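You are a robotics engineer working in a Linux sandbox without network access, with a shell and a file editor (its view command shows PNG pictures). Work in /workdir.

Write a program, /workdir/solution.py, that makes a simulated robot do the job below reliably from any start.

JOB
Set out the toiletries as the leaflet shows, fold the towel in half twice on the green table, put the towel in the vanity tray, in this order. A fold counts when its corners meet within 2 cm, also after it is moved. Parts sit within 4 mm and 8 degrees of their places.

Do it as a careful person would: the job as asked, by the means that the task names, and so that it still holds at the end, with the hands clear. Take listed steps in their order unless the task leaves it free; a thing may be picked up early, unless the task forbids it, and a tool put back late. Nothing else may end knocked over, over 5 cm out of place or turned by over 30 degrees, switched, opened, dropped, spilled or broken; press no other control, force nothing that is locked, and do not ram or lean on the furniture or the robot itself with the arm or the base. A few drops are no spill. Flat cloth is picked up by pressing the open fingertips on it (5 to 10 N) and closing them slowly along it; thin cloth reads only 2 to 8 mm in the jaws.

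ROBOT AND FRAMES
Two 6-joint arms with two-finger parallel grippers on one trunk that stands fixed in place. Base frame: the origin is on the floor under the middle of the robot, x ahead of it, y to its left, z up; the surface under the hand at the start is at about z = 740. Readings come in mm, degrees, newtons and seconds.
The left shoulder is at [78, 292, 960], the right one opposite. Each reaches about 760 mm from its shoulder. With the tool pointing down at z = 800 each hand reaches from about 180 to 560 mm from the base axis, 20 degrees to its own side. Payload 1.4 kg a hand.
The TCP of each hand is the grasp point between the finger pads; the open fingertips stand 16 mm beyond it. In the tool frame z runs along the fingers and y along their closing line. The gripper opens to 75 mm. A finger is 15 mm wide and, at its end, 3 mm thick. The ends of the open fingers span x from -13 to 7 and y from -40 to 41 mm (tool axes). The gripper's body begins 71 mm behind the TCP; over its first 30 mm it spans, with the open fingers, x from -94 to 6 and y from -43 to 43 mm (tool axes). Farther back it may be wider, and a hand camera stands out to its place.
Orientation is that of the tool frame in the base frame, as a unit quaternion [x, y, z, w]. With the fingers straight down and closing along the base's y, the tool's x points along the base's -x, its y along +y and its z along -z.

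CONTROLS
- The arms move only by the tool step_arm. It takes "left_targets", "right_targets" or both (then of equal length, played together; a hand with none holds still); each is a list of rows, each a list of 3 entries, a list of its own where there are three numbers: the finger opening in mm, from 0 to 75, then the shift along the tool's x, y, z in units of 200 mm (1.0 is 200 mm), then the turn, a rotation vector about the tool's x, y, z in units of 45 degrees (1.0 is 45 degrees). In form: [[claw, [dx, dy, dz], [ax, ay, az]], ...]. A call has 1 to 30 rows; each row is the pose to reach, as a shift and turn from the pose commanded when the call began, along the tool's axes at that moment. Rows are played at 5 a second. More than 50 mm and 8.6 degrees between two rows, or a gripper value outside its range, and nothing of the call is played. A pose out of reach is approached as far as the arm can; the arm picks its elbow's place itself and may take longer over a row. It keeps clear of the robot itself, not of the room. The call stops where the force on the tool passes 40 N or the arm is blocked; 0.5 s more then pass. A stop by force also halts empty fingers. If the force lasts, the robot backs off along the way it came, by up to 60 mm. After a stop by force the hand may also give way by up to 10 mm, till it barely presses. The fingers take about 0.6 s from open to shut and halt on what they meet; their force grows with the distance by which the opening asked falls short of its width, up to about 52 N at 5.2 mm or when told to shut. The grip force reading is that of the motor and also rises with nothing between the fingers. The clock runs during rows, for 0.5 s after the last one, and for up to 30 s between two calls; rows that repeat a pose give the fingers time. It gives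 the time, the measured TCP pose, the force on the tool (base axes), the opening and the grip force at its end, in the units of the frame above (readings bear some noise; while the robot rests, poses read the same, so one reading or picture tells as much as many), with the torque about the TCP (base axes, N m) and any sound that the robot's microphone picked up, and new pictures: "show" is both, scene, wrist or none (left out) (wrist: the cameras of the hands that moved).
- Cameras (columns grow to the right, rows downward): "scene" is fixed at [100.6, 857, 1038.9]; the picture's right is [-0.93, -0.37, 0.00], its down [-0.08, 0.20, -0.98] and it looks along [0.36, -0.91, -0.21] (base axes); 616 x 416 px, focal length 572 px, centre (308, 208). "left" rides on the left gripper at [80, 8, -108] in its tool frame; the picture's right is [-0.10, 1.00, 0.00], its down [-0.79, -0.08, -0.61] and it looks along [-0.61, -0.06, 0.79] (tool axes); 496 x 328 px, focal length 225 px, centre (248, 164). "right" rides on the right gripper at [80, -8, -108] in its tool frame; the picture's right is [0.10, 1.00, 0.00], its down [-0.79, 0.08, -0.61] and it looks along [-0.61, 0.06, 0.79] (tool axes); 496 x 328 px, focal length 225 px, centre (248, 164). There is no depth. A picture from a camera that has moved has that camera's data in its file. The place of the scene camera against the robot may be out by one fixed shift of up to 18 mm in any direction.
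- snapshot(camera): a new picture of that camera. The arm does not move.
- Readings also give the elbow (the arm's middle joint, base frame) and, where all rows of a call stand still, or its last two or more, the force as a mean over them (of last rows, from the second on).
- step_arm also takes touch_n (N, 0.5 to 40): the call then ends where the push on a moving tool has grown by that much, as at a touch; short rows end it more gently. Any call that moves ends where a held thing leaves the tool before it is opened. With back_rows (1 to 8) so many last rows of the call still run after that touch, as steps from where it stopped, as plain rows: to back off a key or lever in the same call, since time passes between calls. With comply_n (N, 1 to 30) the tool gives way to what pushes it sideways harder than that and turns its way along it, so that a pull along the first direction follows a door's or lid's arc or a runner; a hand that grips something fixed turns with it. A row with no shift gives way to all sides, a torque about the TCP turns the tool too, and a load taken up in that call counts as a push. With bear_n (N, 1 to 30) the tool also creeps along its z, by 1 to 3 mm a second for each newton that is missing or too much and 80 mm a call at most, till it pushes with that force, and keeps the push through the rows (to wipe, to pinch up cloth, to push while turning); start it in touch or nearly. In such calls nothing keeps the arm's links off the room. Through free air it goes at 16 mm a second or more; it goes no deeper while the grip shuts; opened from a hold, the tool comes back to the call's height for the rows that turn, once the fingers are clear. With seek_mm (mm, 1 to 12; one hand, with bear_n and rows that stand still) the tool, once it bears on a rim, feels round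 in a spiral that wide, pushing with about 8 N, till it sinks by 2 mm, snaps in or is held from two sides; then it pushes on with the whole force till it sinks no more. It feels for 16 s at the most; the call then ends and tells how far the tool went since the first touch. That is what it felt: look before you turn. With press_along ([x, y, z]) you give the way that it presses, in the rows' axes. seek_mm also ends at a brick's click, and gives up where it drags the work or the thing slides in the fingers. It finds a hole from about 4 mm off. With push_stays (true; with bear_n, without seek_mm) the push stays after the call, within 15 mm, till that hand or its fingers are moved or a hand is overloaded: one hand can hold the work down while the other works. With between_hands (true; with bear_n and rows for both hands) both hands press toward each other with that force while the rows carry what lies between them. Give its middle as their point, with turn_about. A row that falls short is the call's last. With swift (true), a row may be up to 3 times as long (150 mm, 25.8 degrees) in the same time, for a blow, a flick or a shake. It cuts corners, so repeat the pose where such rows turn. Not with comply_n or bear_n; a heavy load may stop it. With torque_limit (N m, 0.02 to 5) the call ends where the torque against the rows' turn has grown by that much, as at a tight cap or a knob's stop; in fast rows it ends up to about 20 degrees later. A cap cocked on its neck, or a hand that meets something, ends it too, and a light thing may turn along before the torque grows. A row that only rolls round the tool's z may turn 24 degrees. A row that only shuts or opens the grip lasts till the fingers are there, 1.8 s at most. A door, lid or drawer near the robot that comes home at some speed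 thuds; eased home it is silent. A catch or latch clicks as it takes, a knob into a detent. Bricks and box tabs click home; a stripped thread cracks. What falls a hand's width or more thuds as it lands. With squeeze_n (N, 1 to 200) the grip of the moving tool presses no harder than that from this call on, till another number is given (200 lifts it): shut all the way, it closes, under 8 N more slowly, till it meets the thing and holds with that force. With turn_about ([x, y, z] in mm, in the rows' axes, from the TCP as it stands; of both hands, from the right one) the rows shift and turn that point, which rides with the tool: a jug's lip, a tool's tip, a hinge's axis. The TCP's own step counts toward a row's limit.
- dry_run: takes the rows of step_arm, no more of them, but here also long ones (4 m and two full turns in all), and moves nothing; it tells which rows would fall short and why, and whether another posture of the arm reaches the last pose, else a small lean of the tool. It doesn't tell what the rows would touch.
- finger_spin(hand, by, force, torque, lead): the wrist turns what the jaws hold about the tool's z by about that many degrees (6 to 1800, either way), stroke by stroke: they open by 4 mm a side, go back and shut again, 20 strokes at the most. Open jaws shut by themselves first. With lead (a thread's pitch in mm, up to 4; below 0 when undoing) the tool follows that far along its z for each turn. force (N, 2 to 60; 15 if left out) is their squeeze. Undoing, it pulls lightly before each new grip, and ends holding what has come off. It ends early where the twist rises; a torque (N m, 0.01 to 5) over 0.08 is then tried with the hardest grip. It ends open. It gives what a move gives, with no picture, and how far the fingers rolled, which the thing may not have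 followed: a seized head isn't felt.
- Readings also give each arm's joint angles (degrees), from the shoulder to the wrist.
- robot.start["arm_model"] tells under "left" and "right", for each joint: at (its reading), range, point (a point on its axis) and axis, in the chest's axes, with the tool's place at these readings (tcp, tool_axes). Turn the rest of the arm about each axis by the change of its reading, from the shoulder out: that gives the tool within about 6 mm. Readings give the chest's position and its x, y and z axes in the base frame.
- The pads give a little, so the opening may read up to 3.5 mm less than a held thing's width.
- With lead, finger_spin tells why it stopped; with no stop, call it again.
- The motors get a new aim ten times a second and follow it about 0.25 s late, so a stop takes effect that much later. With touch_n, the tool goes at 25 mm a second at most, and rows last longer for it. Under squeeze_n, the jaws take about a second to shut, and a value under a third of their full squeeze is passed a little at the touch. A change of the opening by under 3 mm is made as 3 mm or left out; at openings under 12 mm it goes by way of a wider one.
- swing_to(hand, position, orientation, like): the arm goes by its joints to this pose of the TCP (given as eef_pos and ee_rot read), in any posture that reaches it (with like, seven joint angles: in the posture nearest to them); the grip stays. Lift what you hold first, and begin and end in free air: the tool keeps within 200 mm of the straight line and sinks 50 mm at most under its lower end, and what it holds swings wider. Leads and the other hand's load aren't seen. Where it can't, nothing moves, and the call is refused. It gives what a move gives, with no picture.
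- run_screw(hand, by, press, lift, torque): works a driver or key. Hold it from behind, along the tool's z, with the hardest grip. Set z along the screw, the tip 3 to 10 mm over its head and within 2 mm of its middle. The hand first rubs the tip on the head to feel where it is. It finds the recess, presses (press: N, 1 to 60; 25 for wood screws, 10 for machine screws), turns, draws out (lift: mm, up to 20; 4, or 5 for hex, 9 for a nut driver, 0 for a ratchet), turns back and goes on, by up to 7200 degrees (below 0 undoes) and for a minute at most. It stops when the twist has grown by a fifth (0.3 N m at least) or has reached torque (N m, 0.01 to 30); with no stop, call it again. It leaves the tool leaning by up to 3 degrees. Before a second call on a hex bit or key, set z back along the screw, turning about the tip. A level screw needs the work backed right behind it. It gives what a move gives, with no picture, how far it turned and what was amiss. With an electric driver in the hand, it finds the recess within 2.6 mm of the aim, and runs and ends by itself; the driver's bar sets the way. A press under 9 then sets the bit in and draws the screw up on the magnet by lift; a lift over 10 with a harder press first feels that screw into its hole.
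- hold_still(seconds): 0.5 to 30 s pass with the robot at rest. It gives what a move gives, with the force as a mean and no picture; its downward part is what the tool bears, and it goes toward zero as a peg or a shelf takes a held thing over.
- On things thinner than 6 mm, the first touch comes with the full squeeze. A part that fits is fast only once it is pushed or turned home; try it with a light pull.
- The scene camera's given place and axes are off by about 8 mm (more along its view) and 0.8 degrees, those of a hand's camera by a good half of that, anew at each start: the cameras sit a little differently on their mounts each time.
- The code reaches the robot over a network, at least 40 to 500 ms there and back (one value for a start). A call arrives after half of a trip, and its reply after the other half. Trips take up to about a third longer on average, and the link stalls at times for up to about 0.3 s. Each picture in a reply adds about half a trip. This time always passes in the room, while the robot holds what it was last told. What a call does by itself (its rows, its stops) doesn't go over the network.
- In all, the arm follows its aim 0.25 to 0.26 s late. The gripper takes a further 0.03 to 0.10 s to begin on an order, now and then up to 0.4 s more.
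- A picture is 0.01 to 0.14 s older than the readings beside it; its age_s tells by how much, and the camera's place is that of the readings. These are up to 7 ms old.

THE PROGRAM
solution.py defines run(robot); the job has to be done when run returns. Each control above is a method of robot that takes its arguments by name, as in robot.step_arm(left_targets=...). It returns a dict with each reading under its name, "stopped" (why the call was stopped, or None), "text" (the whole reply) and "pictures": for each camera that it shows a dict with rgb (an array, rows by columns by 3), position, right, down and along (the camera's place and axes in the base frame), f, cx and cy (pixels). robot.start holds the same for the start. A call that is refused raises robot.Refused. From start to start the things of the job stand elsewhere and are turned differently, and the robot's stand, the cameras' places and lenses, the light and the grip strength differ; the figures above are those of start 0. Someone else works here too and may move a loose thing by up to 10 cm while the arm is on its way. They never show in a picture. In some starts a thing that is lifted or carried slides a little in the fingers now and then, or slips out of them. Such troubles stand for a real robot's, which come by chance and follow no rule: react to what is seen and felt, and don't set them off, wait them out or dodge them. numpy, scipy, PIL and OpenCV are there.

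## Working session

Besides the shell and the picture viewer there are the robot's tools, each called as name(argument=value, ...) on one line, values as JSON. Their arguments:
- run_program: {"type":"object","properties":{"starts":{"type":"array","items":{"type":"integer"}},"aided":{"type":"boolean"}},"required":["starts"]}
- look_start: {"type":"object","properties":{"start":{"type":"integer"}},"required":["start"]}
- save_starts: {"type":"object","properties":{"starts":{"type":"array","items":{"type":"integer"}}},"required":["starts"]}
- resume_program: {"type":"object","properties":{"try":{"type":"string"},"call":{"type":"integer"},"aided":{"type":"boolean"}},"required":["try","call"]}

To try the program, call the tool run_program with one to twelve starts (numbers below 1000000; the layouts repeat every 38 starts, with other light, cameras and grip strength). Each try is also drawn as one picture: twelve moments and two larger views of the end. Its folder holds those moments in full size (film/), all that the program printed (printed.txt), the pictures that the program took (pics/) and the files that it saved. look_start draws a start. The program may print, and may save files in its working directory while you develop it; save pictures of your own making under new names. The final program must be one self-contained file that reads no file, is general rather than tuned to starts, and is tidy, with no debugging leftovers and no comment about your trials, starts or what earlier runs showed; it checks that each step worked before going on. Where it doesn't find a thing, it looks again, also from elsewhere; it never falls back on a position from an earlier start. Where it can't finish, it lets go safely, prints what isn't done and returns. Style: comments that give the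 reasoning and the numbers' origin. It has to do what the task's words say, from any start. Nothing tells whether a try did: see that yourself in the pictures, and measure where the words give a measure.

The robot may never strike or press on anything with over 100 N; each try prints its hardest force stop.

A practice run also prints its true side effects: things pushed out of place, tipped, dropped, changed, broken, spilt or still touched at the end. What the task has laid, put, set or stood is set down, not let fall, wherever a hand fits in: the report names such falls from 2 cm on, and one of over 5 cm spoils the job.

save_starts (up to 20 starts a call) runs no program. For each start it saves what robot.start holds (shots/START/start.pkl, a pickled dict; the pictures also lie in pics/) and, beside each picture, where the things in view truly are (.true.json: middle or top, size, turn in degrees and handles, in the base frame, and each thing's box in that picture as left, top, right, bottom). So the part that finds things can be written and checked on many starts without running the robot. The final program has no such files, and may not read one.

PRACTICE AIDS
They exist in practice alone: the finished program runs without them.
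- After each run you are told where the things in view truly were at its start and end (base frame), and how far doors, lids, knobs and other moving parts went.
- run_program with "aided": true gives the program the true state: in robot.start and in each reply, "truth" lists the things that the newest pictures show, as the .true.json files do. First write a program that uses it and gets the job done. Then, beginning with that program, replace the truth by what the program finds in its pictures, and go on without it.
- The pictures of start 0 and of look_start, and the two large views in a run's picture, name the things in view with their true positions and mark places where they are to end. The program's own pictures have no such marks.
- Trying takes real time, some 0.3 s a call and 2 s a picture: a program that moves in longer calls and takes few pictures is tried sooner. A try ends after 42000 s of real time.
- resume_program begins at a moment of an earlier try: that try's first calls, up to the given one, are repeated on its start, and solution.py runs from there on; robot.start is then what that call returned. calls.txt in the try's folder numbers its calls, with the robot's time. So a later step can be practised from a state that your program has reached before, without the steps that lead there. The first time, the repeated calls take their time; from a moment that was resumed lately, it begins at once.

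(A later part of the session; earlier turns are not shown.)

```bash
cd /workdir && sed -n 880,1350p solution.py
```

```text
            raise Failure("there is no room to look at the tray")
        for view in views:
            _, x, y, yaw = spot_tray(view)
            guess = Tray(x, y, tray.yaw + wrap(yaw - tray.yaw, 90))
            guess.filled = tray.filled
            fits += [TrayFit(view, tray, True, 0.3), TrayFit(view, guess, False, 0.3)]
        shifts = [norm(fit.tray().to_room(SEATS) - tray.to_room(SEATS)).max() for fit in fits]
        shift, fit = max(zip(shifts, fits), key=lambda pair: pair[1].count * (1.4 if pair[0] < 6 else 1))
        if shift >= 6 and fit.count > 60:
            self.place_tray(fit.tray())
        return views

    def clearance(self, arm, p, R, gap=OPEN, ignore=(), load=NO_LOAD):
        """For each pose, how far the hand and its load stay from everything. The fingers may touch table and tray."""
        balls = np.r_[hand_balls(gap), load]
        centres, radii = p[..., None, :] + balls[:, :3] @ np.swapaxes(R, -1, -2), balls[:, 3]
        beside = norm(np.maximum(np.abs(self.tray.to_own(centres)) - [*TRAY_HALF, TRAY_TOP], 0))
        ground = np.minimum(beside, centres[..., 2] - TABLE_Z)
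        lean = 0.4 * (centres[..., 2:] - TABLE_Z) * self.tray.axes[:, 0]  # the leaflet leans back by 22 degrees
        stand = -self.chart.read(self.stand, centres - lean)
        room = np.minimum.reduce([self.chart.read(self.air, centres), stand, np.where(radii > 12, ground, np.inf)])
        other = placed_balls(self.body.left if arm is self.body.right else self.body.right)
        return (np.minimum(room, self.distance(centres, ignore, arms=other)) - radii).min(-1)

    def distance(self, points, ignore, **more):
        """From each point to the nearest of the things."""
        balls = np.concatenate([NO_LOAD] + [b for name, b in dict(self.things, **more).items() if name not in ignore])
        return (norm(points[..., None, :] - balls[:, :3]) - balls[:, 3]).min(-1, initial=np.inf)

    def best_pose(self, arm, p, R, cost, gap=OPEN, ignore=(), margin=8.0, elbow=0.0):
        """The index of the cheapest of these poses that is clear and in reach with the elbow bent so far, or None."""
        p = np.broadcast_to(p, (len(R), 3))
        order = np.argsort(cost)[:np.isfinite(cost).sum()]
        for some in (order[i:i + 60] for i in range(0, len(order), 60)):
            some = some[self.clearance(arm, p[some], R[some], gap, ignore) > margin]
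            if len(some):
                q, reached = arm.solve(p[some], R[some], margin=5.0)
                for index in some[reached & (q[:, 2] > elbow)]:
                    return index
        return None

    def travel(self, arm, p, R, heights=(CRUISE, CRUISE + 60), **what):
        """Go to a pose: up, across at the lowest of the heights at which the way is clear, and down."""
        here, goal = arm.pose(), arm.solve(p, R)[0]
        far = norm((here[0] - p)[:2]) > 30 or norm(turn_of(here[1].T @ R)) > 20
        for height in heights:
            ends = [arm.solve(at(place, height), axes, q)[0] if far and place[2] < height else q
                    for place, axes, q in ((*here, arm.q), (p, R, goal))]
            way = np.linspace(*ends, 30)[2:-2]
            if self.clearance(arm, *arm.pose(way), arm.gap, **what).min() > 8 and arm.elbow_room(way).min() > 4:
                break
        if norm(arm.pose(ends[0])[0] - here[0]) > 8:
            self.body.move(arm, arm.pose(ends[0]))
        self.body.swing({arm: np.array([ends[1], goal])})

    def look_at(self, arm, point, distance, side=0.0):
        """Take a picture of a point from as steeply above as the arm reaches, `side` degrees to the left of that."""
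        yaw, pitch, lean, share = grid(np.arange(-45, 46, 15), np.arange(-15, 61, 5), [0, 0.5, 1],
                                       [0.8, 0.9, 1, 1.2]).reshape(-1, 4).T
        R = tool(bearing(point - arm.base) + yaw, pitch, -side * lean)
        # The line of sight through the middle of the strip that the fingers leave free: 17 degrees off the tool's z.
        p = point - apply(R, arm.mount()[0] + distance * share[:, None] * [-0.29, 0.0, 0.96])
        cost = np.abs(pitch + 12) + 0.7 * np.abs(yaw) + 80 * np.abs(share - 1) + (2 * abs(side) + 1) * (1 - lean)
        best = self.best_pose(arm, p, R, cost + 1e3 * (p[:, 2] < TABLE_Z + 60), arm.gap, margin=15.0)
        if best is None:
            return None
        self.travel(arm, p[best], R[best])
        return self.body.look(arm)

    def look_over(self, view, spots, needs):
        """Take another picture like this one, from the posture that shows the most needed of these spots steeply."""
        arm = view.arm
        q = grid(np.arange(-100, 71, 14), [-25, -5, 15, 35], [45, 65, 85, 105], [50, 66, 82], [65, 90, 115],
                 np.arange(-105, 106, 35)).reshape(-1, 6).astype(float)
        p, R = arm.pose(q)
        eye, axes = arm.camera(p, R)
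        shown = pick(ndimage.binary_erosion(view.free, iterations=8), view.project(spots, eye[:, None], axes)) > 0.9
        sight = eye[:, None] - spots
        worth = (shown * unit(sight)[..., 2] / np.maximum(norm(sight), 300) ** 0.5) @ needs
        worth *= (p[:, 2] > TABLE_Z + 100) & (norm(eye - view.eye) > 100)
        best = self.best_pose(arm, p, R, -worth, arm.gap, margin=15.0)
        if best is None:
            raise Failure("there is no room to look around")
        self.travel(arm, p[best], R[best])
        return self.body.look(arm)

    def nearer_arm(self, spot):
        return min(self.body.arms, key=lambda arm: norm(arm.base - spot))

    def look(self, spot):
        """Two pictures of a spot, from either side, by the nearer hand."""
        arm = self.nearer_arm(spot)
        self.make_way(arm)
        if arm.gap:  # shut fingers hide least
            self.body.move(arm, (at(arm.pose()[0], max(CRUISE, arm.pose()[0][2])), arm.pose()[1]))
            self.body.grip(arm, 0)
        return list(filter(None, (self.look_at(arm, spot, 340, side) for side in (-15, 15))))

    def make_way(self, arm):
        self.park(*[other for other in self.body.arms if other is not arm])

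    def park(self, *arms):
        """Draw the hands in, swung as far to their own sides as there is room."""
        for arm in arms:
            q = PARKED + np.outer(np.arange(-30, 21, 5), [1, 0, 0, 0, 0, 0])
            p, R = arm.pose(q)
            best = np.minimum(self.clearance(arm, p, R), 30).argmax()
            if np.abs(arm.q - q[best]).max() > 3:
                self.travel(arm, p[best], R[best])


def placed_balls(arm):
    """Balls that fill out a hand and its forearm where they are now."""
    (p, R), joints, balls = arm.pose(), arm.chain(arm.q)[2][0], hand_balls(arm.gap)
    balls = balls[(balls[:, 3] > 10) | (balls[:, 2] > 0)]
    return np.r_[np.c_[p + balls[:, :3] @ R.T, balls[:, 3] + 15], np.c_[np.linspace(joints[2], joints[3], 5), [65] * 5]]


# ---------------------------------------------------------------- seeing the toiletries

# Colours as (View.red, View.blue). A pixel belongs to the nearest.
PALETTE = [("table", 0.0, 0.0), ("towel", 0.28, 0.0), ("grey", 0.17, 0.14), ("wood", 0.47, -0.28),
           ("lotion", 0.46, 0.12), ("lotion", 0.6, -0.05), ("mouthwash", -0.25, 0.3), ("bath gel", 0.65, -0.42),
           ("dental kit", -0.17, -0.12), ("soap", 0.3, -0.18)]
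SURE = 0.3  # the least score of a true match


def colour_mask(view, name):
    distances = [np.hypot(view.red - red, view.blue - blue) for _, red, blue in PALETTE]
    mask = view.free & np.array([entry[0] == name for entry in PALETTE])[np.argmin(distances, 0)]
    if name == "bath gel":  # this cap is redder than wood of like brightness, and in a shadow less blue
        brightness = np.log(0.01 + view.light / np.median(np.r_[80, view.light[view.table()]]))
        mask &= (view.red + 0.1 * brightness > 0.635) | (view.blue < -0.6)
    return mask


class Item:
    """One of the toiletries. Its own frame has the origin in the middle of its foot, with z up."""

    round, yaws, falls = True, [0], []  # the turns in which it is sought, standing and fallen over
    leeway = 9.0  # seen upright this near to its seat, it can only be in the well
    mirage = 0.8  # in the fingers it looks this much farther from the camera than it is

    def __init__(self, name, seat):
        self.name, self.seat = name, seat
        self.height, self.radius = 2 * self.half[2], self.half[0] if self.round else norm(self.half[:2])
        self.foot, self.axes, self.hunch = None, np.eye(3), None

    def edges(self, eye):
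        """Points on the edges that show from `eye` (own frame), and the edges' directions there."""
        out = heading(np.arange(0, 360, 12.0))
        points, ways = [], []
        for z, radius in self.rings:
            shows = (out @ eye > radius) | (self.height - 2 < z < eye[2]) | (eye[2] < z < 2)
            points.append(at(radius * out[shows], z))
            ways.append(np.cross(UP, out[shows]))
        for low, high, radius in self.walls:
            spread = np.degrees(np.arccos(min(1, radius / norm(eye[:2]))))
            for side in heading(bearing(eye) + np.array([-spread, spread])):
                heights = np.arange(low + 2, high, 3 / max(norm(unit(eye)[:2]), 0.05))
                points.append(radius * side + np.outer(heights, UP))
                ways.append(np.outer(1 + 0 * heights, UP))
        return np.concatenate(points), np.concatenate(ways)

    def width(self, grasp):
        return 2 * (self.half[0] if self.round else np.abs(grasp[:, 1]) @ self.half)

    def balls(self, foot, axes):
        heights = np.linspace(10, self.height - 10, int(self.height // 15))
        return np.c_[foot + np.outer(heights, axes[:, 2]), [self.radius + 1.5] * len(heights)]

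    def fit(self, views, foot, axes, doubt, rounds=9, by_colour=0.7):
        """Lay the item's edges on those in the views, from a guess that may be off by `doubt`: three shifts and
        three turns, or rows of such that go together. Each round draws poses about the best of the round before.
        Returns a score, the foot and the axes."""
        masks = [colour_mask(view, self.name) for view in views]
        middle, random = self.height / 2 * UP, np.random.default_rng(0)
        doubt = np.diag(doubt) if np.ndim(doubt) == 1 else np.array(doubt)
        mean, spread = np.zeros(len(doubt)), np.eye(len(doubt))
        for _ in range(rounds):
            draws = np.r_[[mean], random.multivariate_normal(mean, spread, 160)]
            R = turn(draws @ doubt[:, 3:]) @ axes
            p = foot + axes @ middle + draws @ doubt[:, :3] - R @ middle
            edge, edge_count, colour, colour_count = 0, 10, 0, 1
            for view, mask in zip(views, masks):
                points, ways = self.edges((view.eye - p[0]) @ R[0])
                pixels = view.project(p[:, None] + points @ R.transpose(0, 2, 1))
                across = unit(view.project(p[0] + (points + ways) @ R[0].T) - pixels[0])[:, ::-1] * [1, -1]
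                across *= np.clip(0.7 * pixels.std(0).mean(), 1, 4)
                shows = np.min([pick(view.free, pixels[0] + side * across) for side in (-2, 2)], 0) > 0.9
                one, other = (cv2.remap(view.rgb, (pixels + side * across).astype(np.float32), None, cv2.INTER_LINEAR,
                                        borderMode=cv2.BORDER_REPLICATE) for side in (-1, 1))
                contrast = norm(one - other) / (norm(one + other) / 2 + 25)
                edge, edge_count = edge + (contrast / (contrast + 0.2)) @ shows, edge_count + shows.sum()
                spots = view.project(p[:, None] + self.coloured @ R.transpose(0, 2, 1))
                colour, colour_count = colour + pick(mask, spots).sum(1), colour_count + pick(view.free, spots[0]).sum()
            score = edge / edge_count * (1 - by_colour * (1 - colour / colour_count))
            best = draws[np.argsort(score * (1 - 0.003 * (draws ** 2).sum(1)))[-16:]]
            mean, spread = best.mean(0), 0.15 * spread + (best - mean).T @ (best - mean) / len(best)
        return score[0], p[0], R[0]

    def showing(self, views, foot, axes):
        """The views that would show the item in this pose, nearest first."""
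        views = [view for view in views if view.sample(view.free, foot + self.coloured @ axes.T).min() > 0.9]
        return sorted(views, key=lambda view: norm(view.eye - foot))

    def candidates(self, room, views, points):
        """The few places on the table from which these points (offsets) best cover the item's colour."""
        cells = at(room.chart.cells, TABLE_Z)
        level = cells + points[:, 2].max() * UP
        votes = sum(view.sample(colour_mask(view, self.name), level) for view in views)
        votes = ndimage.gaussian_filter(votes / (1 + sum(view.sample(view.free, level) for view in views)), 0.7)
        votes = np.mean([room.chart.read(votes, cells + point) for point in points], 0) * (room.table > 0)
        peaks = (votes == ndimage.maximum_filter(votes, 7)) & (votes > max(0.15, 0.6 * votes.max()))
        return cells[peaks][np.argsort(-votes[peaks])[:5]]

    def find(self, room, views, sure=1.35 * SURE):
        """Search the views for the item, standing or else lying. True if it shows."""
        standing = [turn(yaw * UP) for yaw in self.yaws]
        lying = [turn(yaw * UP) @ turn(fall) for yaw in range(0, 360, 30) for fall in self.falls]
        self.hunch = None
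        for attitudes in (standing, lying):
            found = []
            for axes in attitudes:
                lift = np.abs(axes[2, :2]) @ self.half[:2] * UP
                for place in self.candidates(room, views, self.coloured @ axes.T + lift):
                    foot = at(place, room.tray.ground(place)) + lift
                    near = self.showing(views, foot, axes)[:3]
                    self.hunch = place if self.hunch is None else self.hunch
                    if len(near) > 1:
                        found.append((*self.fit(near, foot, axes, [4, 4, 4, 3, 3, 15], 6), near))
            found = [result for result in found if result[1][2] > TABLE_Z - 10]
            if found:
                _, foot, axes, near = max(found, key=lambda result: result[0])
                score, foot, axes = self.fit(near, foot, axes, [2, 2, 3, 3, 3, 5])
                if score > sure and self.rest(room.tray, near, foot, axes):
                    return True
                self.hunch = at(foot, TABLE_Z) if score > 0.8 * SURE else self.hunch
        return False

    def rest(self, tray, views, foot, axes):
        """Take over a pose, refined in the knowledge that a thing which nearly rests flat on the ground does so."""
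        middle, up = foot + self.half[2] * axes[:, 2], np.abs(axes[2]).argmax()
        ground = tray.ground(middle)
        if abs(axes[2, up]) > 0.97 and abs(middle[2] - self.half[up] - ground) < (12 if ground <= TRAY_FLOOR else 7):
            axes = align(axes[:, up] * np.sign(axes[2, up]), UP) @ axes
            foot = at(middle, ground + self.half[up]) - self.half[2] * axes[:, 2]
        score, foot, axes = self.fit(views, foot, axes, [5, 5, 0.3, 0, 0, 4], 11, by_colour=0.45)
        if score > SURE:
            self.foot, self.axes = foot, axes
        return score > SURE


class Bottle(Item):
    half, hold = np.array([15.0, 15.0, 39.0]), 50.0
    falls = [[0, 90, 0]]
    rings = [(0, 15), (20, 15), (51, 15), (56.5, 15), (62.5, 11.3), (77.5, 11.4)]  # foot, label, shoulder, cap
    walls = [(0, 56, 15), (62, 78, 11.3)]
    coloured = grid([-6, 6], [-6, 6], [65, 74]).reshape(-1, 3)


class Soap(Item):
    half, hold = np.array([23.0, 23.0, 10.0]), 15.0
    leeway = 3.5  # its well is shallow, so it may rest on the rim close by
    mirage = -1.5  # its rounded edges make it look a pixel wider
    rings = [(1, 23), (19, 23), (20.3, 12.3)]  # foot, top, label
    walls = [(0, 20, 23)]
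    coloured = at(17.5 * heading(np.arange(0, 360, 36)), 20)


class Carton(Item):
    half, hold = np.array([11.0, 17.0, 45.0]), 58.0
    round, yaws, falls = False, [0, 45, 90, 135], [[0, 90, 0], [90, 0, 0]]
    coloured = grid([-6, 6], [-12, 12], [50, 85]).reshape(-1, 3)

    def edges(self, eye):
        points, ways = [], []
        for way, one, other in (np.roll(np.eye(3), i, 0) for i in range(3)):
            for faces in ([one, other], [one, -other], [-one, other], [-one, -other]):
                middle = self.half * (UP + sum(faces))
                if (faces @ (eye - middle)).max() > 0:
                    count = int(self.half @ way / 1.5 * norm(np.cross(way, unit(eye - middle)))) + 1
                    points.append(middle + np.outer(np.linspace(-0.9, 0.9, count), way * self.half))
                    ways.append([way] * count)
        return np.concatenate(points), np.concatenate(ways)


# ---------------------------------------------------------------- setting out the toiletries

PAD = np.array([0.0, 0.0, 10.0])  # the point between the pads that is put on an item's axis (tool axes)
PITCHES, SPINS = np.arange(-120, 121, 5.0), np.arange(0, 360, 15.0)
GRASPS = np.array([tool(SPINS, pitch) for pitch in PITCHES])
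SEARCH_SPOTS = [[-190, 10], [-190, 260], [-150, -220], [-20, 280], [50, -60], [-120, 480]]  # in the tray's frame
SQUEEZE = 22.0  # keeps an item from swivelling between the pads, and does not dent the carton
# The leaflet's steps, which go along the row of wells: pink, blue and orange cap, carton, soap.
LEAFLET = [(Bottle, "lotion"), (Bottle, "mouthwash"), (Bottle, "bath gel"), (Carton, "dental kit"), (Soap, "soap")]


class Toiletries:
    """Puts the five items into their wells, in the leaflet's order."""

    def __init__(self, room, views, towel):
        self.room, self.body = room, room.body
        self.attempt, self.failed = None, []  # arm, place and the hand's axes there
        self.items = [kind(name, seat) for (kind, name), seat in zip(LEAFLET, SEATS)]
        missing = [item for item in self.items if not item.find(room, views)]
        self.chart_items()
        for item in missing:
            try:
                self.search(item, lenient=False)
            except Failure:
                towel.draw_back()
                for other in sorted(self.items, key=lambda other: other is not item):  # it may have pushed others too
                    self.search(other)

    def chart_items(self):
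        found = [item for item in self.items if item.foot is not None]
        self.room.things = {item.name: item.balls(item.foot, item.axes) for item in found}
        self.room.tray.filled = [item.seat for item in found if self.off_seat(item) < 20]

    def off_seat(self, item):
        """How far the item's foot or top is from where it belongs."""
        miss = item.foot - self.room.tray.to_room(item.seat)
        return max(norm(miss), norm(miss + item.height * (item.axes[:, 2] - UP)))

    def search(self, item, views=(), lenient=True):
        """Look where the item was last or seemed to be, and then all over the table, until it shows."""
        room, views, done = self.room, list(views), []
        spots = list(room.tray.to_room(at(SEARCH_SPOTS, TABLE_Z)))
        if item.foot is not None:
            spots = [at(item.foot, TABLE_Z)] + sorted(spots, key=lambda spot: norm(spot - item.foot))
        while spots:
            fresh = item.hunch is not None and all(norm(item.hunch - spot) > 50 for spot in done)
            done.append(item.hunch if fresh else spots.pop(0))
            views += room.look(done[-1])
            if item.find(room, views):
                break
        else:
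            if not (lenient and item.find(room, views, SURE)):
                raise Failure("the %s was not found" % item.name)
        self.chart_items()

    def take_stock(self, doubted):
        """Look afresh at the tray and find these items. Returns all that are not in their wells."""
        room = self.room
        views = room.look_at_tray()
        for item in [item for item in doubted if not self.in_well(item, views)]:
            seat = room.tray.to_room(item.seat)
            score, foot, axes = item.fit(views, seat + 3 * UP, room.tray.axes, [5, 5, 4, 10, 10, 6], 14)
            if score > 1.35 * SURE:  # it leans on the rim
                item.foot, item.axes = foot, axes
            else:
                self.search(item, views)
        self.chart_items()
        return [item for item in self.items if self.off_seat(item) > 0.1]

    def in_well(self, item, views, sure=SURE):
        """Whether the item shows upright in its well."""
        tray = self.room.tray
        seat = tray.to_room(item.seat)
        score, foot, axes = item.fit(views, seat, tray.axes, [2, 2, 0.3, 0, 0, 4])
        if score > sure and norm(foot - seat) > item.leeway:  # the picture's own well may be the better mark
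            foot = foot + at(seat, TRAY_TOP) - self.mouth(item, views)
        if score < sure or norm(foot - seat) > item.leeway:
            return False
        item.foot, item.axes = seat, tray.axes
        return True

    def grasp(self, item, foot, axes, grasps):
        """Hand poses for grasps given in the item's frame."""
        R = axes @ grasps
        p = foot + item.hold * axes[:, 2] - R @ PAD
        lowest = (p[..., 2:] + R[..., 2, :] @ np.array([[7, 0, TIP], [-13, 0, TIP]]).T).min(-1)
        # The fingertips stay off the ground, and off the part of the item that goes into the well.
        sunk = (TRAY_TOP - item.seat[2] + 2) * max(axes[2, 2], 0)
        floor = self.room.tray.ground(foot + item.hold * axes[:, 2]) + 1 + sunk
        return p + np.maximum(floor - lowest, 0)[..., None] * UP, R

    def costs(self, arm, item, foot, axes):
        """What each grasp costs on the item in this pose; infinite where it is not possible."""
        p, R = self.grasp(item, foot, axes, GRASPS)
        aside = np.abs(wrap(bearing(R[..., 1]) - 90 - bearing(p - arm.base)))
        slant = np.degrees(np.arccos(np.clip(-R[..., 2, 2], -1, 1)))
        uneven = np.abs(R[..., 2, 1])  # how far from level the fingers close
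        worth = (uneven < 0.15 + 0.3 * axes[2, 2]) & (aside < 110) & (slant < 62) & (norm(p - arm.base) < 760)
        costs = np.full(worth.shape, np.inf)
        if worth.any():
            clear = self.room.clearance(arm, p[worth], R[worth], 2 * item.half[1] + 18, [item.name, "arms"])
            sight = np.linspace(p[worth] + R[worth] @ arm.eye, foot + 15 * UP, 12)
            hidden = np.clip(8 - self.room.distance(sight, [item.name]).min(0), 0, 20)
            costs[worth] = np.where(clear > 3, 3 * np.maximum(14 - clear, 0) + 3 * hidden, np.inf)
        for lift in (0, 45):
            possible = np.isfinite(costs)
            if possible.any():  # an arm that is nearly straight cannot be placed finely
                q, reached = arm.solve(p[possible] + lift * UP, R[possible], margin=4.0)
                cramped = 0.3 * np.maximum(50 - arm.elbow_room(q), 0)
                costs[possible] += np.where(reached, 0.02 * np.maximum(68 - q[:, 2], 0) ** 2 + cramped, np.inf)
        for other, place, tried in self.failed:  # next time, have the hand turned otherwise, by up to 60 degrees
            costs += 30 * np.maximum((R * tried).sum((-1, -2)) - 2, 0) * (other is arm and norm(place - foot) < 15)
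        return costs + 0.3 * slant + 0.002 * aside ** 2 + 40 * uneven

    def stages(self, item):
        """Poses in which to set the item down for a new grip: first upright, then as it lies but turned."""
        room, chart = self.room, self.room.chart
        bay = room.tray.to_room(at(grid([-80, -15, 50], [-15, 75]).reshape(-1, 2), TRAY_FLOOR))
        near = at([arm.base + reach * heading(yaw) for arm in self.body.arms for reach in (300, 380, 460)
                   for yaw in range(-45, 46, 15)], TABLE_Z)
        free = np.minimum(room.bare, chart.depth(room.green > 0.6 * room.seen))  # and not on the towel
        free = np.minimum(chart.read(free, near), room.distance(near + 15 * UP, [item.name]))
        near = sorted(near[free > 45], key=lambda place: norm(place - item.foot))[:9:2]
        yield [(place, room.tray.axes) for place in [*bay, *near]]
        if item.axes[2, 2] < 0.3:
            lift = np.abs(item.axes[2]) @ item.half * UP
            yield [(place + lift - item.half[2] * axes[:, 2], axes)
                   for place in [bay[0], *near] for axes in turn(np.outer(SPINS[::3], UP)) @ item.axes]

    def plan(self, item, away_from=None):
        """The next move: item, arm, grasp, and the pose in which to set it down. That is its well if one grasp
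        suits both ends, or else the stage from which the way on is cheapest. None if there is no way."""
        tray = self.room.tray

        def tables(foot, axes):
            return np.array([self.costs(arm, item, foot, axes) for arm in self.body.arms])

        def stop(foot, axes, costs, onward):
            """What it costs from here on, over [arm, pitch, spin, the item's turn on arrival]."""
            return np.stack([np.roll(costs, -step, 2) for step in range(len(SPINS))], -1) + onward, foot, axes

        def stage(foot, axes, ways_on):
            costs = tables(foot, axes)
            onward = [(np.roll(costs, -step, 2) + ways_on).min() for step in range(len(SPINS))]
            return stop(foot, axes, costs, onward + only_every(90) + 30)

        def only_every(degrees):
            return np.where(item.round | (SPINS % degrees == 0), 0, np.inf)

        seat, here = tray.to_room(item.seat), tables(item.foot, item.axes)
        # The camera cannot aim at a well that it sees edge on.
        sight = np.degrees(np.arcsin(unit(GRASPS @ (self.body.left.eye - PAD) + item.hold * UP)[..., 2]))
        at_well = tables(seat, tray.axes) + 6 * np.maximum(28 - sight, 0)
        stops = [stop(seat, tray.axes, at_well + only_every(90), only_every(180))]
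        for poses in self.stages(item):
            ways_on = np.min([costs.min(-1) for costs, _, _ in stops], 0)
            if away_from or (here + ways_on).min() > 75:
                stops += [stage(*pose, ways_on) for pose in poses]
        stops = [(here[..., None] + costs + (np.inf if away_from and norm(goal - away_from.foot) < 130 else 0)
                  + (500 if away_from and goal is seat else 0), goal, axes) for costs, goal, axes in stops]
        costs, goal, axes = min(stops, key=lambda stop: stop[0].min())
        if costs.min() >= 500:
            return None
        arm, pitch, spin, step = np.unravel_index(costs.argmin(), costs.shape)
        return item, self.body.arms[arm], GRASPS[pitch, spin], goal, axes @ turn(SPINS[step] * UP)

    def hover(self, arm, item, grasp):
        """Bring the open hand over the item, drawn back or tilted as far as needed to see all of it, and look."""
        p, R = self.grasp(item, item.foot, item.axes, grasp)
        back, tilt = grid([0, 30, 60, 90], [0, 10, 20, 30, 40]).reshape(-1, 2).T
        p, R = at(p, TABLE_Z + 125) + np.outer(back, unit(at(R[:, 0], 0.0))), R @ turn(np.outer(tilt, [0, 1, 0]))
        eye, axes = arm.camera(p, R)
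        ends = np.array([((item.foot + end * item.axes[:, 2] - eye)[:, None] @ axes)[:, 0] for end in (0, item.height)])
        cut_off = ((ends[..., 1] - item.radius) / ends[..., 2]).min(0) < -0.68  # the picture's upper edge
        self.room.make_way(arm)
        best = self.room.best_pose(arm, p, R, back + 4 * tilt + 500 * cut_off, item.width(grasp) + 18, margin=4.0) or 0
        self.room.travel(arm, p[best], R[best])
        self.body.grip(arm, item.width(grasp) + 18)
        return self.body.look(arm)

    def pick_up(self, arm, item, grasp, views):
        """Grip the item. Returns its pose in the tool's frame."""
        body, tray, axes, width = self.body, self.room.tray, item.axes, item.width(grasp)
        if not item.rest(tray, views, item.foot, item.axes):
```

```bash
cd /workdir && sed -n 1350,1810p solution.py
```

```text
        if not item.rest(tray, views, item.foot, item.axes):
            raise Failure("the %s is no longer where it was" % item.name)
        p, R = self.grasp(item, item.foot, axes if item.round else item.axes, grasp)
        body.move(arm, (p + 55 * UP, R), (p + 4 * UP, R), speed=90)
        body.nudge(arm, PAD, p + R @ PAD)
        # With a second view from between the fingers, its place against the hand needs no known height.
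        views.append(body.look(arm))
        if np.median(views[1].light[views[1].free]) < 12:  # the camera is right over the robot's own base
            views.pop()
        score, foot, axes = item.fit(views, item.foot, item.axes, [4, 4, 3 * len(views) - 3, 0, 0, 4], 12, by_colour=0)
        if item.fit(views[-1:], foot, axes, [1, 1, 1, 0, 0, 1], 4, by_colour=0)[0] < SURE:
            raise Failure("the %s is not between the fingers" % item.name)
        body.grip(arm, 0, squeeze_n=SQUEEZE)
        body.grip(arm, 0, rows=2)
        if not -5 < arm.opening - width < 3:
            raise Failure("the %s was not gripped" % item.name)
        p, R = arm.pose()
        foot, axes = (foot - p) @ R, R.T @ axes
        # The pads centre the item and bring its axis into their plane.
        held = (foot + item.hold * axes[:, 2]) * [1, 0, 1]
        axes = align(axes[:, 2], unit(axes[:, 2] * [1, 0, 1])) @ axes
        return held - item.hold * axes[:, 2], axes

    @staticmethod
    def hand_for(held, foot, R, axis=UP):
        """The hand's pose, near the axes R, that brings the held item's foot there and its axis this way."""
        R = align(R @ held[1][:, 2], axis) @ R
        return foot - R @ held[0], R

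    @staticmethod
    def in_hand(view, item, held):
        """How the item sits in the fingers now. It may have slid down, or swivelled about the pads."""
        p, R = view.arm.pose(view.q)
        foot, axes, pad = p + R @ held[0], R @ held[1], p + R @ PAD
        results = [item.fit([view], foot, axes, [0.8, 0.8, 0.6, 0.5, 0.5, 0.5], by_colour=0)]
        guesses = [(0, 0), (6, 0), (12, 0), (19, 0), (0, -7), (0, 7)]
        if results[0][0] < 1.2 * SURE:
            guesses += [(0, side * swivel) for side in (-1, 1) for swivel in range(14, 50, 7)]
        for slide, swivel in guesses:
            swung = turn(swivel * R[:, 1])
            results.append(item.fit([view], pad + swung @ (foot - pad) - slide * UP, swung @ axes,
                                    [1.2, 1.2, 2, 0.5, 0.5, 0.5], by_colour=0))
        # One picture can mislead, so a change has to fit it clearly better.
        favour = [1.12] + [0.9 if swivel else 1.0 for _, swivel in guesses]
        best = np.argmax([result[0] for result in results] * np.array(favour))
        _, foot, axes = results[best]
        return (foot - p) @ R, R.T @ axes

    def mouth(self, item, views):
        """Where the item's well opens, as this hand must reckon it. A view tells the direction five times
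        better than the distance."""
        tray, weights, total = self.room.tray, 0, 0
        for view in views:
            # An outstretched arm may be 15 mm off, and from so close that is more than one search covers.
            fits = [TrayFit(view, tray, near, 0.3) for near in (True, False)]
            fits += [TrayFit(view, tray, False, 0.3, 16 * heading(yaw)[:2]) for yaw in range(0, 360, 60)]
            fit = max(fits, key=lambda fit: fit.count * (1.2 if fit in fits[:2] else 1.0))
            point = fit.to_room(at(item.seat, TRAY_TOP))
            if fit.fair:
                weight = np.eye(3) - 0.96 * np.outer(*[unit(point - view.eye)] * 2)
                weights, total = weights + weight, total + weight @ point
        if not np.any(weights):
            raise Failure("the tray is no longer where it was")
        return np.linalg.solve(weights, total)

    def insert(self, arm, item, held, R):
        """Stand the held item in its well. There is 1.4 mm of play, about what the camera and the arm are good for,
        so each touch on the rim rules out one place and the likeliest that is left comes next."""
        body, depth = self.body, TRAY_TOP - item.seat[2]
        views = [body.look(arm)]
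        held, mouth = self.in_hand(views[0], item, held), self.mouth(item, views)
        for _ in range(3):  # close in until two views agree
            body.move(arm, self.hand_for(held, mouth + 14 * UP, R), speed=50)
            views.append(body.look(arm))
            before, mouth = mouth, self.mouth(item, views[-1:])
            if norm(mouth - before) < 4:
                break
        mouth = self.mouth(item, views[-2:])
        offsets = grid(np.arange(-8, 8.1, 0.5), np.arange(-4, 4.1, 0.5)).reshape(-1, 2)
        places = mouth + offsets @ [np.cross(R[:, 1], UP), at(R[:, 1], 0.0)]
        odds = (1 + norm((offsets - [item.mirage, 0]) / [2.5, 1.3]) ** 2) ** -2
        rim = mouth[2]
        for _ in range(9):
            held = self.in_hand(views[-1], item, held)
            if not item.round:
                R = turn(wrap(self.room.tray.yaw - bearing(R @ held[1][:, 0]), 180) * UP) @ R
            aim = places[odds.argmax()]
            p, R = self.hand_for(held, aim, R)
            body.move(arm, (p + 14 * UP, R), (p + 9 * UP, R), speed=30)
            for height in (5.5, 3.5, 3, 2.5, 2):
                miss = body.nudge(arm, held[0], aim + height * UP) - aim
                if miss[2] < 5 and norm(miss[:2]) < 0.7:
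                    break
            foot = body.lower(arm, held[0], aim - depth * UP)
            rim = max(rim, foot[2])
            if foot[2] < min(rim, mouth[2] + 3) - 0.6 * depth:
                return
            for tried in (aim, foot):  # it slides on as it is pressed
                odds *= 1 - 0.6 * np.exp(-(norm((places - tried)[:, :2]) / 1.5) ** 4)
            body.move(arm, (p + 14 * UP, R), speed=40)
            views.append(body.look(arm))
        raise Failure("the %s does not go into its well" % item.name)

    def set_down(self, arm, p, R):
        self.body.move(arm, (p + 10 * UP, R), speed=60)
        self.body.lower(arm, PAD, p + R @ PAD - 3 * UP)

    def carry(self, arm, item, held, p, R):
        """Take the held item to a pose, as low as the way allows: it may slip out."""
        heights = max(p[2], self.hand_for(held, (TRAY_TOP + 22) * UP, R)[0][2]) + np.array([0, 30, 60, 85])
        self.room.travel(arm, p, R, heights, ignore=[item.name], load=item.balls(*held))
        if arm.opening < 15:
            raise Slipped("the %s has slipped out" % item.name)

    def release(self, arm):
        p, R = arm.pose()
        self.body.move(arm, (p, R))  # takes off the pressure, which would push the freed hand down
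        self.body.grip(arm, min(arm.opening + 18, OPEN), rows=2)
        self.body.move(arm, (at(p, max(p[2], TABLE_Z + 130)), R), speed=100)

    def next_move(self, item):
        """A move of the item or, if it has fallen against others, of one of those."""
        others = [other for other in self.items if self.off_seat(other) > 25 and 0 < norm(other.foot - item.foot) < 130]
        move = self.plan(item)
        for other in sorted(others, key=lambda other: norm(other.foot - item.foot - item.hold * item.axes[:, 2])):
            move = move or self.plan(other, away_from=item)
        if not move:
            raise Failure("the %s cannot be brought to its well" % item.name)
        return move

    def bring(self, item, arm, grasp, goal, axes):
        """Make a move. True if the item then stands in its well."""
        to_well = norm(goal - self.room.tray.to_room(item.seat)) < 1
        views = [self.hover(arm, item, grasp)]
        if self.off_seat(item) < 25 and self.in_well(item, views):  # the look from afar has erred
            return True
        try:
            self.attempt = arm, item.foot, item.axes @ grasp
            held = self.pick_up(arm, item, grasp, views)
            taken = arm.pose()
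            try:
                p, R = self.hand_for(held, at(goal, TRAY_TOP + 28), axes @ grasp, axes[:, 2])
                self.attempt = arm, goal, R
                self.carry(arm, item, held, p, R)
                if to_well:
                    self.insert(arm, item, held, R)
                else:
                    held_now = self.in_hand(self.body.look(arm), item, held)
                    self.set_down(arm, *self.hand_for(held_now, goal, R, axes[:, 2]))
            except Failure:
                if arm.opening > 15:  # still in the hand: back to where it stood
                    self.carry(arm, item, held, taken[0] + 25 * UP, taken[1])
                    self.set_down(arm, *taken)
                else:
                    item.foot = at(arm.pose()[0], TABLE_Z)
                raise
        finally:
            self.release(arm)
        item.foot, item.axes = goal, axes
        views = [self.body.look(arm)]  # the hand's shadow dulls the item now
        if not (self.in_well(item, views, 0.6 * SURE) if to_well else item.rest(self.room.tray, views, goal, axes)):
            raise Failure("the %s is not where it was put" % item.name)
        self.chart_items()
        return to_well

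    def set_out(self, astray=None):
        """Bring the items to their wells, until a look at the tray shows them all there."""
        astray, troubles = list(self.items if astray is None else astray), 0
        for _ in range(30):
            if not astray:
                return
            try:
                self.attempt = None
                if self.bring(*self.next_move(astray[0])):
                    astray = astray[1:] or self.take_stock(self.items)
            except Failure as trouble:
                if self.attempt and not isinstance(trouble, Slipped):
                    self.failed.append(self.attempt)
                troubles += 1
                if troubles > 10:
                    raise
                astray = self.take_stock([item for item in self.items if item not in astray[1:]])
        raise Failure("the %s does not stay in its well" % astray[0].name)


# ---------------------------------------------------------------- the towel

# The towel's outline as the hand cameras measure it: flat, folded once, and twice with its bulging crease.
SIZE, STRIP, PACKET = np.array([[395.0, 277.0], [400.0, 143.5], [203.0, 142.0]])
CLOTH, PRESSED = 5.5, 3.5  # a layer's thickness, loose and under a fingertip
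ONE_LAYER = 5.2  # the fingers read less than this on an edge or a loop of one layer, and about 8 on two
PINCH = np.array([2.0, 0.0, TIP])  # where the shut fingertips meet the table (tool axes)
HEM = 22.0  # an edge is held this far from its corners: a finger's width and some room for error
HANG = 265.0  # the towel's width, less what is between the fingers

# Ways to pinch the cloth: how far inside the edge the inner finger comes down, the opening, and how many layers lie
# under the inner and the outer finger. With less depth an edge slides out; with more, a loop is drawn in beside it.
Grip = namedtuple("Grip", "depth jaws inner outer")
SHEET, DOUBLE, CREASE = Grip(21, 43, 1, 0), Grip(28, 48, 2, 0), Grip(35, 58, 4, 0)
UPPER_EDGE, LOOP = Grip(21, 43, 2, 2), Grip(66, 36, 2, 2)


class Undone(Failure):
    """A fold is not good, so the towel has to be opened again."""


def from_plinth(points):
    return norm(np.maximum(points - PLINTH, 0)[..., :2])


def strain(arm, points, nearest, farthest):
    """A cost for working outside these distances from the shoulder, or close to the robot's plinth."""
    radius = norm((points - arm.base)[..., :2])
    return (np.maximum(nearest - radius, 0) ** 2 / 100 + np.maximum(radius - farthest, 0) ** 2 / 400
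            + np.maximum(75 - from_plinth(points), 0) ** 2 / 8)


class Outline:
    """The towel as seen from above: what no picture shows to be bare table."""

    def __init__(self, room, views, around, in_tray=False):
        self.chart = Chart(around[:2] - 420, around[:2] + 420, 2.0)
        cells = at(self.chart.cells, TRAY_TOP if in_tray else TABLE_Z + CLOTH)
        seen = sum(view.sample(view.free, cells) > 0.9 for view in views)
        bare = sum(view.sample(view.table(4) | (in_tray & view.wood()), cells) > 0.5 for view in views)
        ground = room.chart.read(room.table if in_tray else room.bare, cells) > 3
        ground &= (room.tray.to_own(cells)[..., 1] > BAY_MIDDLE[1] - BAY_HALF[1] - 10) & (seen > 0)
        rest = ground & (bare <= 0.3 * seen)
        self.mask = largest(ndimage.binary_opening(rest, np.ones((13, 13))))
        self.mask = ndimage.binary_dilation(self.mask, iterations=30, mask=ndimage.binary_opening(rest, iterations=1))
        self.mask = ndimage.binary_fill_holes(self.mask)
        if not self.mask.any():
            raise Failure("the towel is not in sight")
        self.points = cells[self.mask]
        self.middle = self.points.mean(0)
        # The pictures disagree by some millimetres. That shrinks the outline, but not their mean vote.
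        self.votes = (1 - bare / np.maximum(seen, 1)) * ndimage.binary_dilation(self.mask, iterations=8, mask=ground)
        self.cover = len(self.points) * self.chart.step ** 2 / SIZE.prod()
        ring = max(cv2.findContours(self.mask.astype(np.uint8), cv2.RETR_EXTERNAL, cv2.CHAIN_APPROX_NONE)[0], key=len)
        ring = ndimage.gaussian_filter1d(cells[ring[:, 0, 1], ring[:, 0, 0]], 1.2, axis=0, mode="wrap")
        way = np.r_[0, np.cumsum(norm(np.diff(ring, axis=0)))]
        # The rim runs anticlockwise in steps of 4 mm.
        self.rim = rim = between(ring, np.interp(np.arange(0, way[-1], 4), way, np.arange(len(way))))
        self.normals = np.cross(unit(np.roll(rim, -2, 0) - np.roll(rim, 2, 0)), UP)
        self.bends = wrap(bearing(np.roll(rim, -9, 0) - np.roll(rim, -2, 0))
                          - bearing(np.roll(rim, 2, 0) - np.roll(rim, 9, 0)))

    def frame(self, size):
        """The rectangle of this size that holds the outline and shares most edge with it: corners, anticlockwise
        and starting with a long side."""
        shifts, best = np.arange(-120, 121, 2.0), []
        for yaw in np.arange(0, 180, 1.5):
            axes = turn(yaw * UP)[:, :2]
            own = ((self.rim - self.middle) @ axes)[..., None] - shifts
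            out = np.abs(own) - size[:, None] / 2
            facing = np.sign(own) * (self.normals @ axes)[..., None] > 0.96
            score = (facing / (1 + (out / 6) ** 2) - np.clip(out - 6, 0, 20) / 10).sum(0) - 0.1 * np.abs(shifts)
            best.append((score.max(1).sum(), yaw, *shifts[score.argmax(1)]))
        _, yaw, *shift = max(best)
        return self.middle + (shift + size / 2 * [[-1, -1], [1, -1], [1, 1], [-1, 1]]) @ turn(yaw * UP)[:, :2].T

    def plain_part(self, ends):
        """The ends of that part of a frame's side which the rim follows, short of anything turned in at a corner."""
        way = unit(ends[0] - ends[1])
        along = (self.rim - ends[1])[norm(np.cross(self.rim - ends[1], way)) < 12] @ way
        along = np.array([along.max(initial=SIZE[0] / 2), along.min(initial=SIZE[0] / 2)])
        return ends[1] + np.outer(along + np.clip(along - [SIZE[0], 0], -15, 15), way)

    def girth(self, point, way):
        """The mean width of a band of 60 mm that crosses the towel at a point with this bearing."""
        band = np.abs((self.chart.cells - point[:2]) @ heading(way + 90)[:2]) < 30
        return self.votes[band].sum() * self.chart.step ** 2 / 60


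def best_match(view, probes, signs):
    """The index of that set of points which best shows cloth (sign 1) and what it lies on (-1) where it should."""
    cloth = cv2.GaussianBlur(view.free * np.where(view.table(4) | view.wood(), -1.0, 1.0), (0, 0), 1.0)
    scores = view.sample(cloth, probes) @ signs
    best = np.unravel_index(scores.argmax(), scores.shape)
    if scores[best] < 0.55 * max(view.sample(view.free, probes[best]).sum(), 0.6 * len(signs)):
        raise Failure("the towel's edge is not where it should be")
    return best


def sharpen_corner(view, corner, inward):
    """Where a square corner of cloth on the bare table lies, from a guess of it and of its diagonal's bearing."""
    leg = grid(np.arange(8, 60, 6), [-5, -3, -1, 1, 3, 5]).reshape(-1, 2)
    probes, signs = at(np.r_[leg, leg[:, ::-1]], 0.0), np.tile(np.sign(leg[:, 1]), 2)
    for step, count in ((2.5, 20), (0.6, 5)):
        places = at(corner[:2] + grid(*[step * np.arange(-count, count + 1)] * 2).reshape(-1, 2), TABLE_Z + CLOTH / 2)
        yaws = inward + step * np.arange(-6, 7, 2)
        i, j = best_match(view, places[:, None, None] + probes @ turn(np.outer(45 - yaws, UP)), signs)
        corner, inward = places[i], yaws[j]
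    return corner


def missing_tip(view, corner, inward):
    """How much of a corner's diagonal is tucked under. Any corner looks blunt by up to 6 mm."""
    missing = view.sample(view.table(4), corner + np.outer(np.arange(0.5, 25), heading(inward))).sum()
    return missing * (missing > 8)


def sharpen_edge(view, point, inward):
    """Where an edge of cloth on the bare table lies, from a guess of a point of it and the bearing across it."""
    probes = at(grid([-7, -5, -3, -1, 1, 3, 5, 7], np.arange(-24, 25, 6)).reshape(-1, 2), CLOTH)
    places = point + np.outer(np.arange(-35, 35, 0.5), heading(inward))
    return places[best_match(view, places[:, None] + probes @ turn(-inward * UP), np.sign(probes[:, 0]))]


def top_inset(view, corner, inward, layers):
    """The way from this corner of the outline to the top layer's corner. Seen from outside, each layer's edge
    is a step from dark to bright; the innermost step along either side is the top layer's."""
    depths = np.arange(-4.0, 50)
    leg = at(grid(np.arange(24, 52, 3), depths), 0.0)
    points = at(corner + np.array([leg, leg[..., [1, 0, 2]]]) @ turn((45 - inward) * UP), TABLE_Z + layers * CLOTH + 2)
    light = view.sample(np.log(cv2.GaussianBlur(view.light, (0, 0), 0.8) + 10), points)
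    fine, coarse = (ndimage.gaussian_filter(light, (0, 0.5, blur), (0, 0, 1)) for blur in (1, 5))
    sharp = (fine - coarse > 0.04) & (ndimage.minimum_filter1d(view.sample(view.free, points), 11) > 0.9)
    return at(np.median((sharp * depths).max(2), 1)[::-1], 0.0) @ turn((45 - inward) * UP)


def line(left, right, depth=0.0):
    """The middle of a line that far inside an edge with these ends, and the bearing across it."""
    inward = bearing(left - right) - 90
    return at((left + right) / 2, TABLE_Z) + depth * heading(inward), inward


def over(point, inward, *steps):
    """Stations for a hold, from steps (forth, up, tilt) that count from a point."""
    return [(point + forth * heading(inward) + up * UP, inward, *tilt) for forth, up, *tilt in steps]


class Hold:
    """One or both hands on an edge of the towel. They are led by a point on the line that they grip and by the
    bearing `inward`, across the edge, in which the cloth lay from it at first."""

    def __init__(self, room, grip, places, *stations):
        """`places` tells how far to the left of the point each arm grips."""
        self.room, self.body, self.grip, self.places, self.hung = room, room.body, grip, places, False
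        self.tilt = np.degrees(np.arcsin((grip.inner - grip.outer) * PRESSED / grip.jaws))  # both fingertips then bear
        self.sags, self.pitches, self.turns = dict.fromkeys(places, 0.0), {}, {}
        self.choose_turns(*stations)

    def choose_turns(self, *stations):
        """Of the two ways in which a hand can be turned, take the one that suits all stations (point, inward)."""
        for arm in self.places:
            aims = np.array([inward - bearing(self.spot(arm, point, inward) - arm.base) for point, inward in stations])
            self.turns[arm] = min((90, -90), key=lambda side: np.abs(wrap(aims + side)).max())

    def spot(self, arm, point, inward):
        return point + self.places[arm] * heading(inward + 90) + self.sags[arm] * UP

    def pose(self, arm, point, inward, tilt=0.0, gap=0.0):
        """The hand's place, axes and pitch along the edge. A tilt of the fingers toward `inward` only bends the
        cloth, while any other turn twists it. Open fingers keep exactly to the tilt."""
        leans = [0] if gap else np.arange(-80, 81, 8)
        off, pitch, lean = grid([-16, -8, 0, 8, 16], np.arange(-20, 61, 5), leans).reshape(-1, 3).T
        R = turn(np.outer(-self.tilt - tilt - lean, heading(inward + 90))) @ tool(inward + self.turns[arm] + off, pitch)
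        p = self.spot(arm, point, inward) - R @ PINCH
        twist = 1.5 * np.abs(pitch - self.pitches[arm]) if self.pitches else 0.7 * np.abs(pitch)
        cost = 2 * np.abs(off) + 0.6 * np.abs(lean) + twist
        if gap:  # an open hand starts farther out, with its inner finger on the spot
            cost[~arm.solve(p - gap / 2 * heading(inward), R, margin=5.0)[1]] = np.inf
        for elbow in (58, 42, 0) if point[2] < TABLE_Z + 70 else (0,):  # a nearly straight arm is hard to steer
            best = self.room.best_pose(arm, p, R, cost, gap, ["arms"], 5.0, elbow)
            if best is not None:
                return p[best], R[best], pitch[best]
        raise Failure("a part of the towel is out of reach")

    def reaches(self, stations):
        try:
            return all(self.pose(arm, *station) for station in stations for arm in self.places)
        except Failure:
            return False

    def hover(self, point, inward):
        """Open the hands over their places and look."""
        for arm in self.places:
            p, R, _ = self.pose(arm, point, inward, gap=self.grip.jaws)
            self.room.travel(arm, p - self.grip.jaws / 2 * heading(inward) + 75 * UP, R)
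            self.body.grip(arm, self.grip.jaws, squeeze_n=200)
        return [self.body.look(arm) for arm in self.places]

    def pinch(self, point, inward):
        """The inner finger holds the cloth down while the outer one sweeps the edge up against it."""
        jaws, height = self.grip.jaws, self.grip.inner * PRESSED
        across = heading(inward) * np.cos(np.radians(self.tilt)) + UP * np.sin(np.radians(self.tilt))
        poses = {arm: self.pose(arm, point + height * UP, inward, gap=jaws) for arm in self.places}
        opened = {arm: (p - jaws / 2 * across, R) for arm, (p, R, _) in poses.items()}
        # A first touch tells the true height: 5 mm of error would be 4 N of pressure.
        self.body.move_all({arm: [(p + 35 * UP, R), (p - np.clip(3.5 * arm.give(), 4, 8) * UP, R)]
                            for arm, (p, R) in opened.items()}, speed=45)
        felt = {arm: (arm.pose()[0] - p)[2] for arm, (p, _) in opened.items()}
        self.body.move_all({arm: [(p + (felt[arm] + z) * UP, R) for z in (14, 2)]
                            for arm, (p, R) in opened.items()}, speed=60)
        gaps = np.r_[jaws, np.linspace(jaws, 0, 18), 0, 0]
        for _ in range(4):
            try:  # without a push from the side, the soft arm would let the inner finger slide by 8 mm first
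                self.body.track({arm: (arm.solve(p + felt[arm] * UP - gaps[:, None] / 2 * across, R, arm.q)[0], gaps)
                                 for arm, (p, R, _) in poses.items()}, press=5.5, way=0.35 * across - UP)
                break
            except Slipped:  # the cloth gives way between the pads as it rises: go on from there
                opening = max(arm.opening for arm in poses)
                gaps = np.r_[opening, opening, gaps[gaps < opening], 0]
        for arm, (p, _, pitch) in poses.items():  # an arm that reaches far is truly lower than it reads
            self.sags[arm], self.pitches[arm] = arm.pose()[0][2] - p[2] + height, pitch
        self.check()

    def check(self):
        if min(arm.opening for arm in self.places) < 1.2:
            raise Slipped("the towel is not in the fingers")

    def lead(self, stations, speed=100.0):
        """Go through (point, inward) or (point, inward, tilt)."""
        self.body.move_all({arm: [self.pose(arm, *station)[:2] for station in stations] for arm in self.places}, speed)
        self.check()

    def let_go(self, outward, share=1.0):
        """Open toward the side on which the edge is to fall (by a share of that where room is short), and rise."""
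        poses, way, self.places = {arm: arm.pose() for arm in self.places}, share * heading(outward), {}
        self.body.move_all({arm: [(p + 4 * UP + 12 * way, R, 24), (p + 22 * UP + 25 * way, R, 24 + 20 * share)]
                            for arm, (p, R) in poses.items()}, speed=25)
        self.body.move_all({arm: [(p + 85 * UP + 25 * way, R)] for arm, (p, R) in poses.items()})


class Towel:
    """Spreads the towel, folds it and brings it into the tray. It lies to the left of the tray, so the left arm does
    what takes one hand."""

    def __init__(self, room):
        self.room, self.body, self.arm = room, room.body, room.body.left
        hidden = (room.bare > 10) & (room.seen > 1) & (room.green <= 0.2 * room.seen)
        self.middle = at(room.chart.cells.reshape(-1, 2)[room.chart.depth(hidden).argmax()], TABLE_Z)
        self.creased, self.hold, self.site = False, None, None
        self.spurned = []  # places where a side could not be taken
        self.tucks = 0.0, 0.0  # how much was tucked under at the two corners that are held
        self.slack = 8.5  # how much shorter than the lower layer the first fold lays the upper one
        self.lowest_corner = None  # the left one of the lower layer, as seen before it was covered
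        self.axis = None  # once it is folded twice, the bearing from the second crease to the open end

    def put_away(self):
        """Take the steps in turn. Each begins with a look at what the one before has left."""
        steps = [self.first_fold, self.second_fold, self.check_packet, self.stow]
        done = tries = refolds = 0
        while done < len(steps):
            try:
                steps[done]()
                done, tries = done + 1, 0
            except Failure as failure:
                self.set_down()
                tries += 1
                if isinstance(failure, Undone) or (tries > 3 and done in (1, 2)):
                    done, tries, refolds = 0, 0, refolds + 1
                if refolds > 7 or tries > 9:
                    raise

    def survey(self, distance=430, in_tray=False):
        """Take pictures until each part of the towel's surroundings shows in two of them."""
        arm = self.room.nearer_arm(self.middle) if in_tray else self.arm
        self.room.make_way(arm)
        if arm.gap:
```

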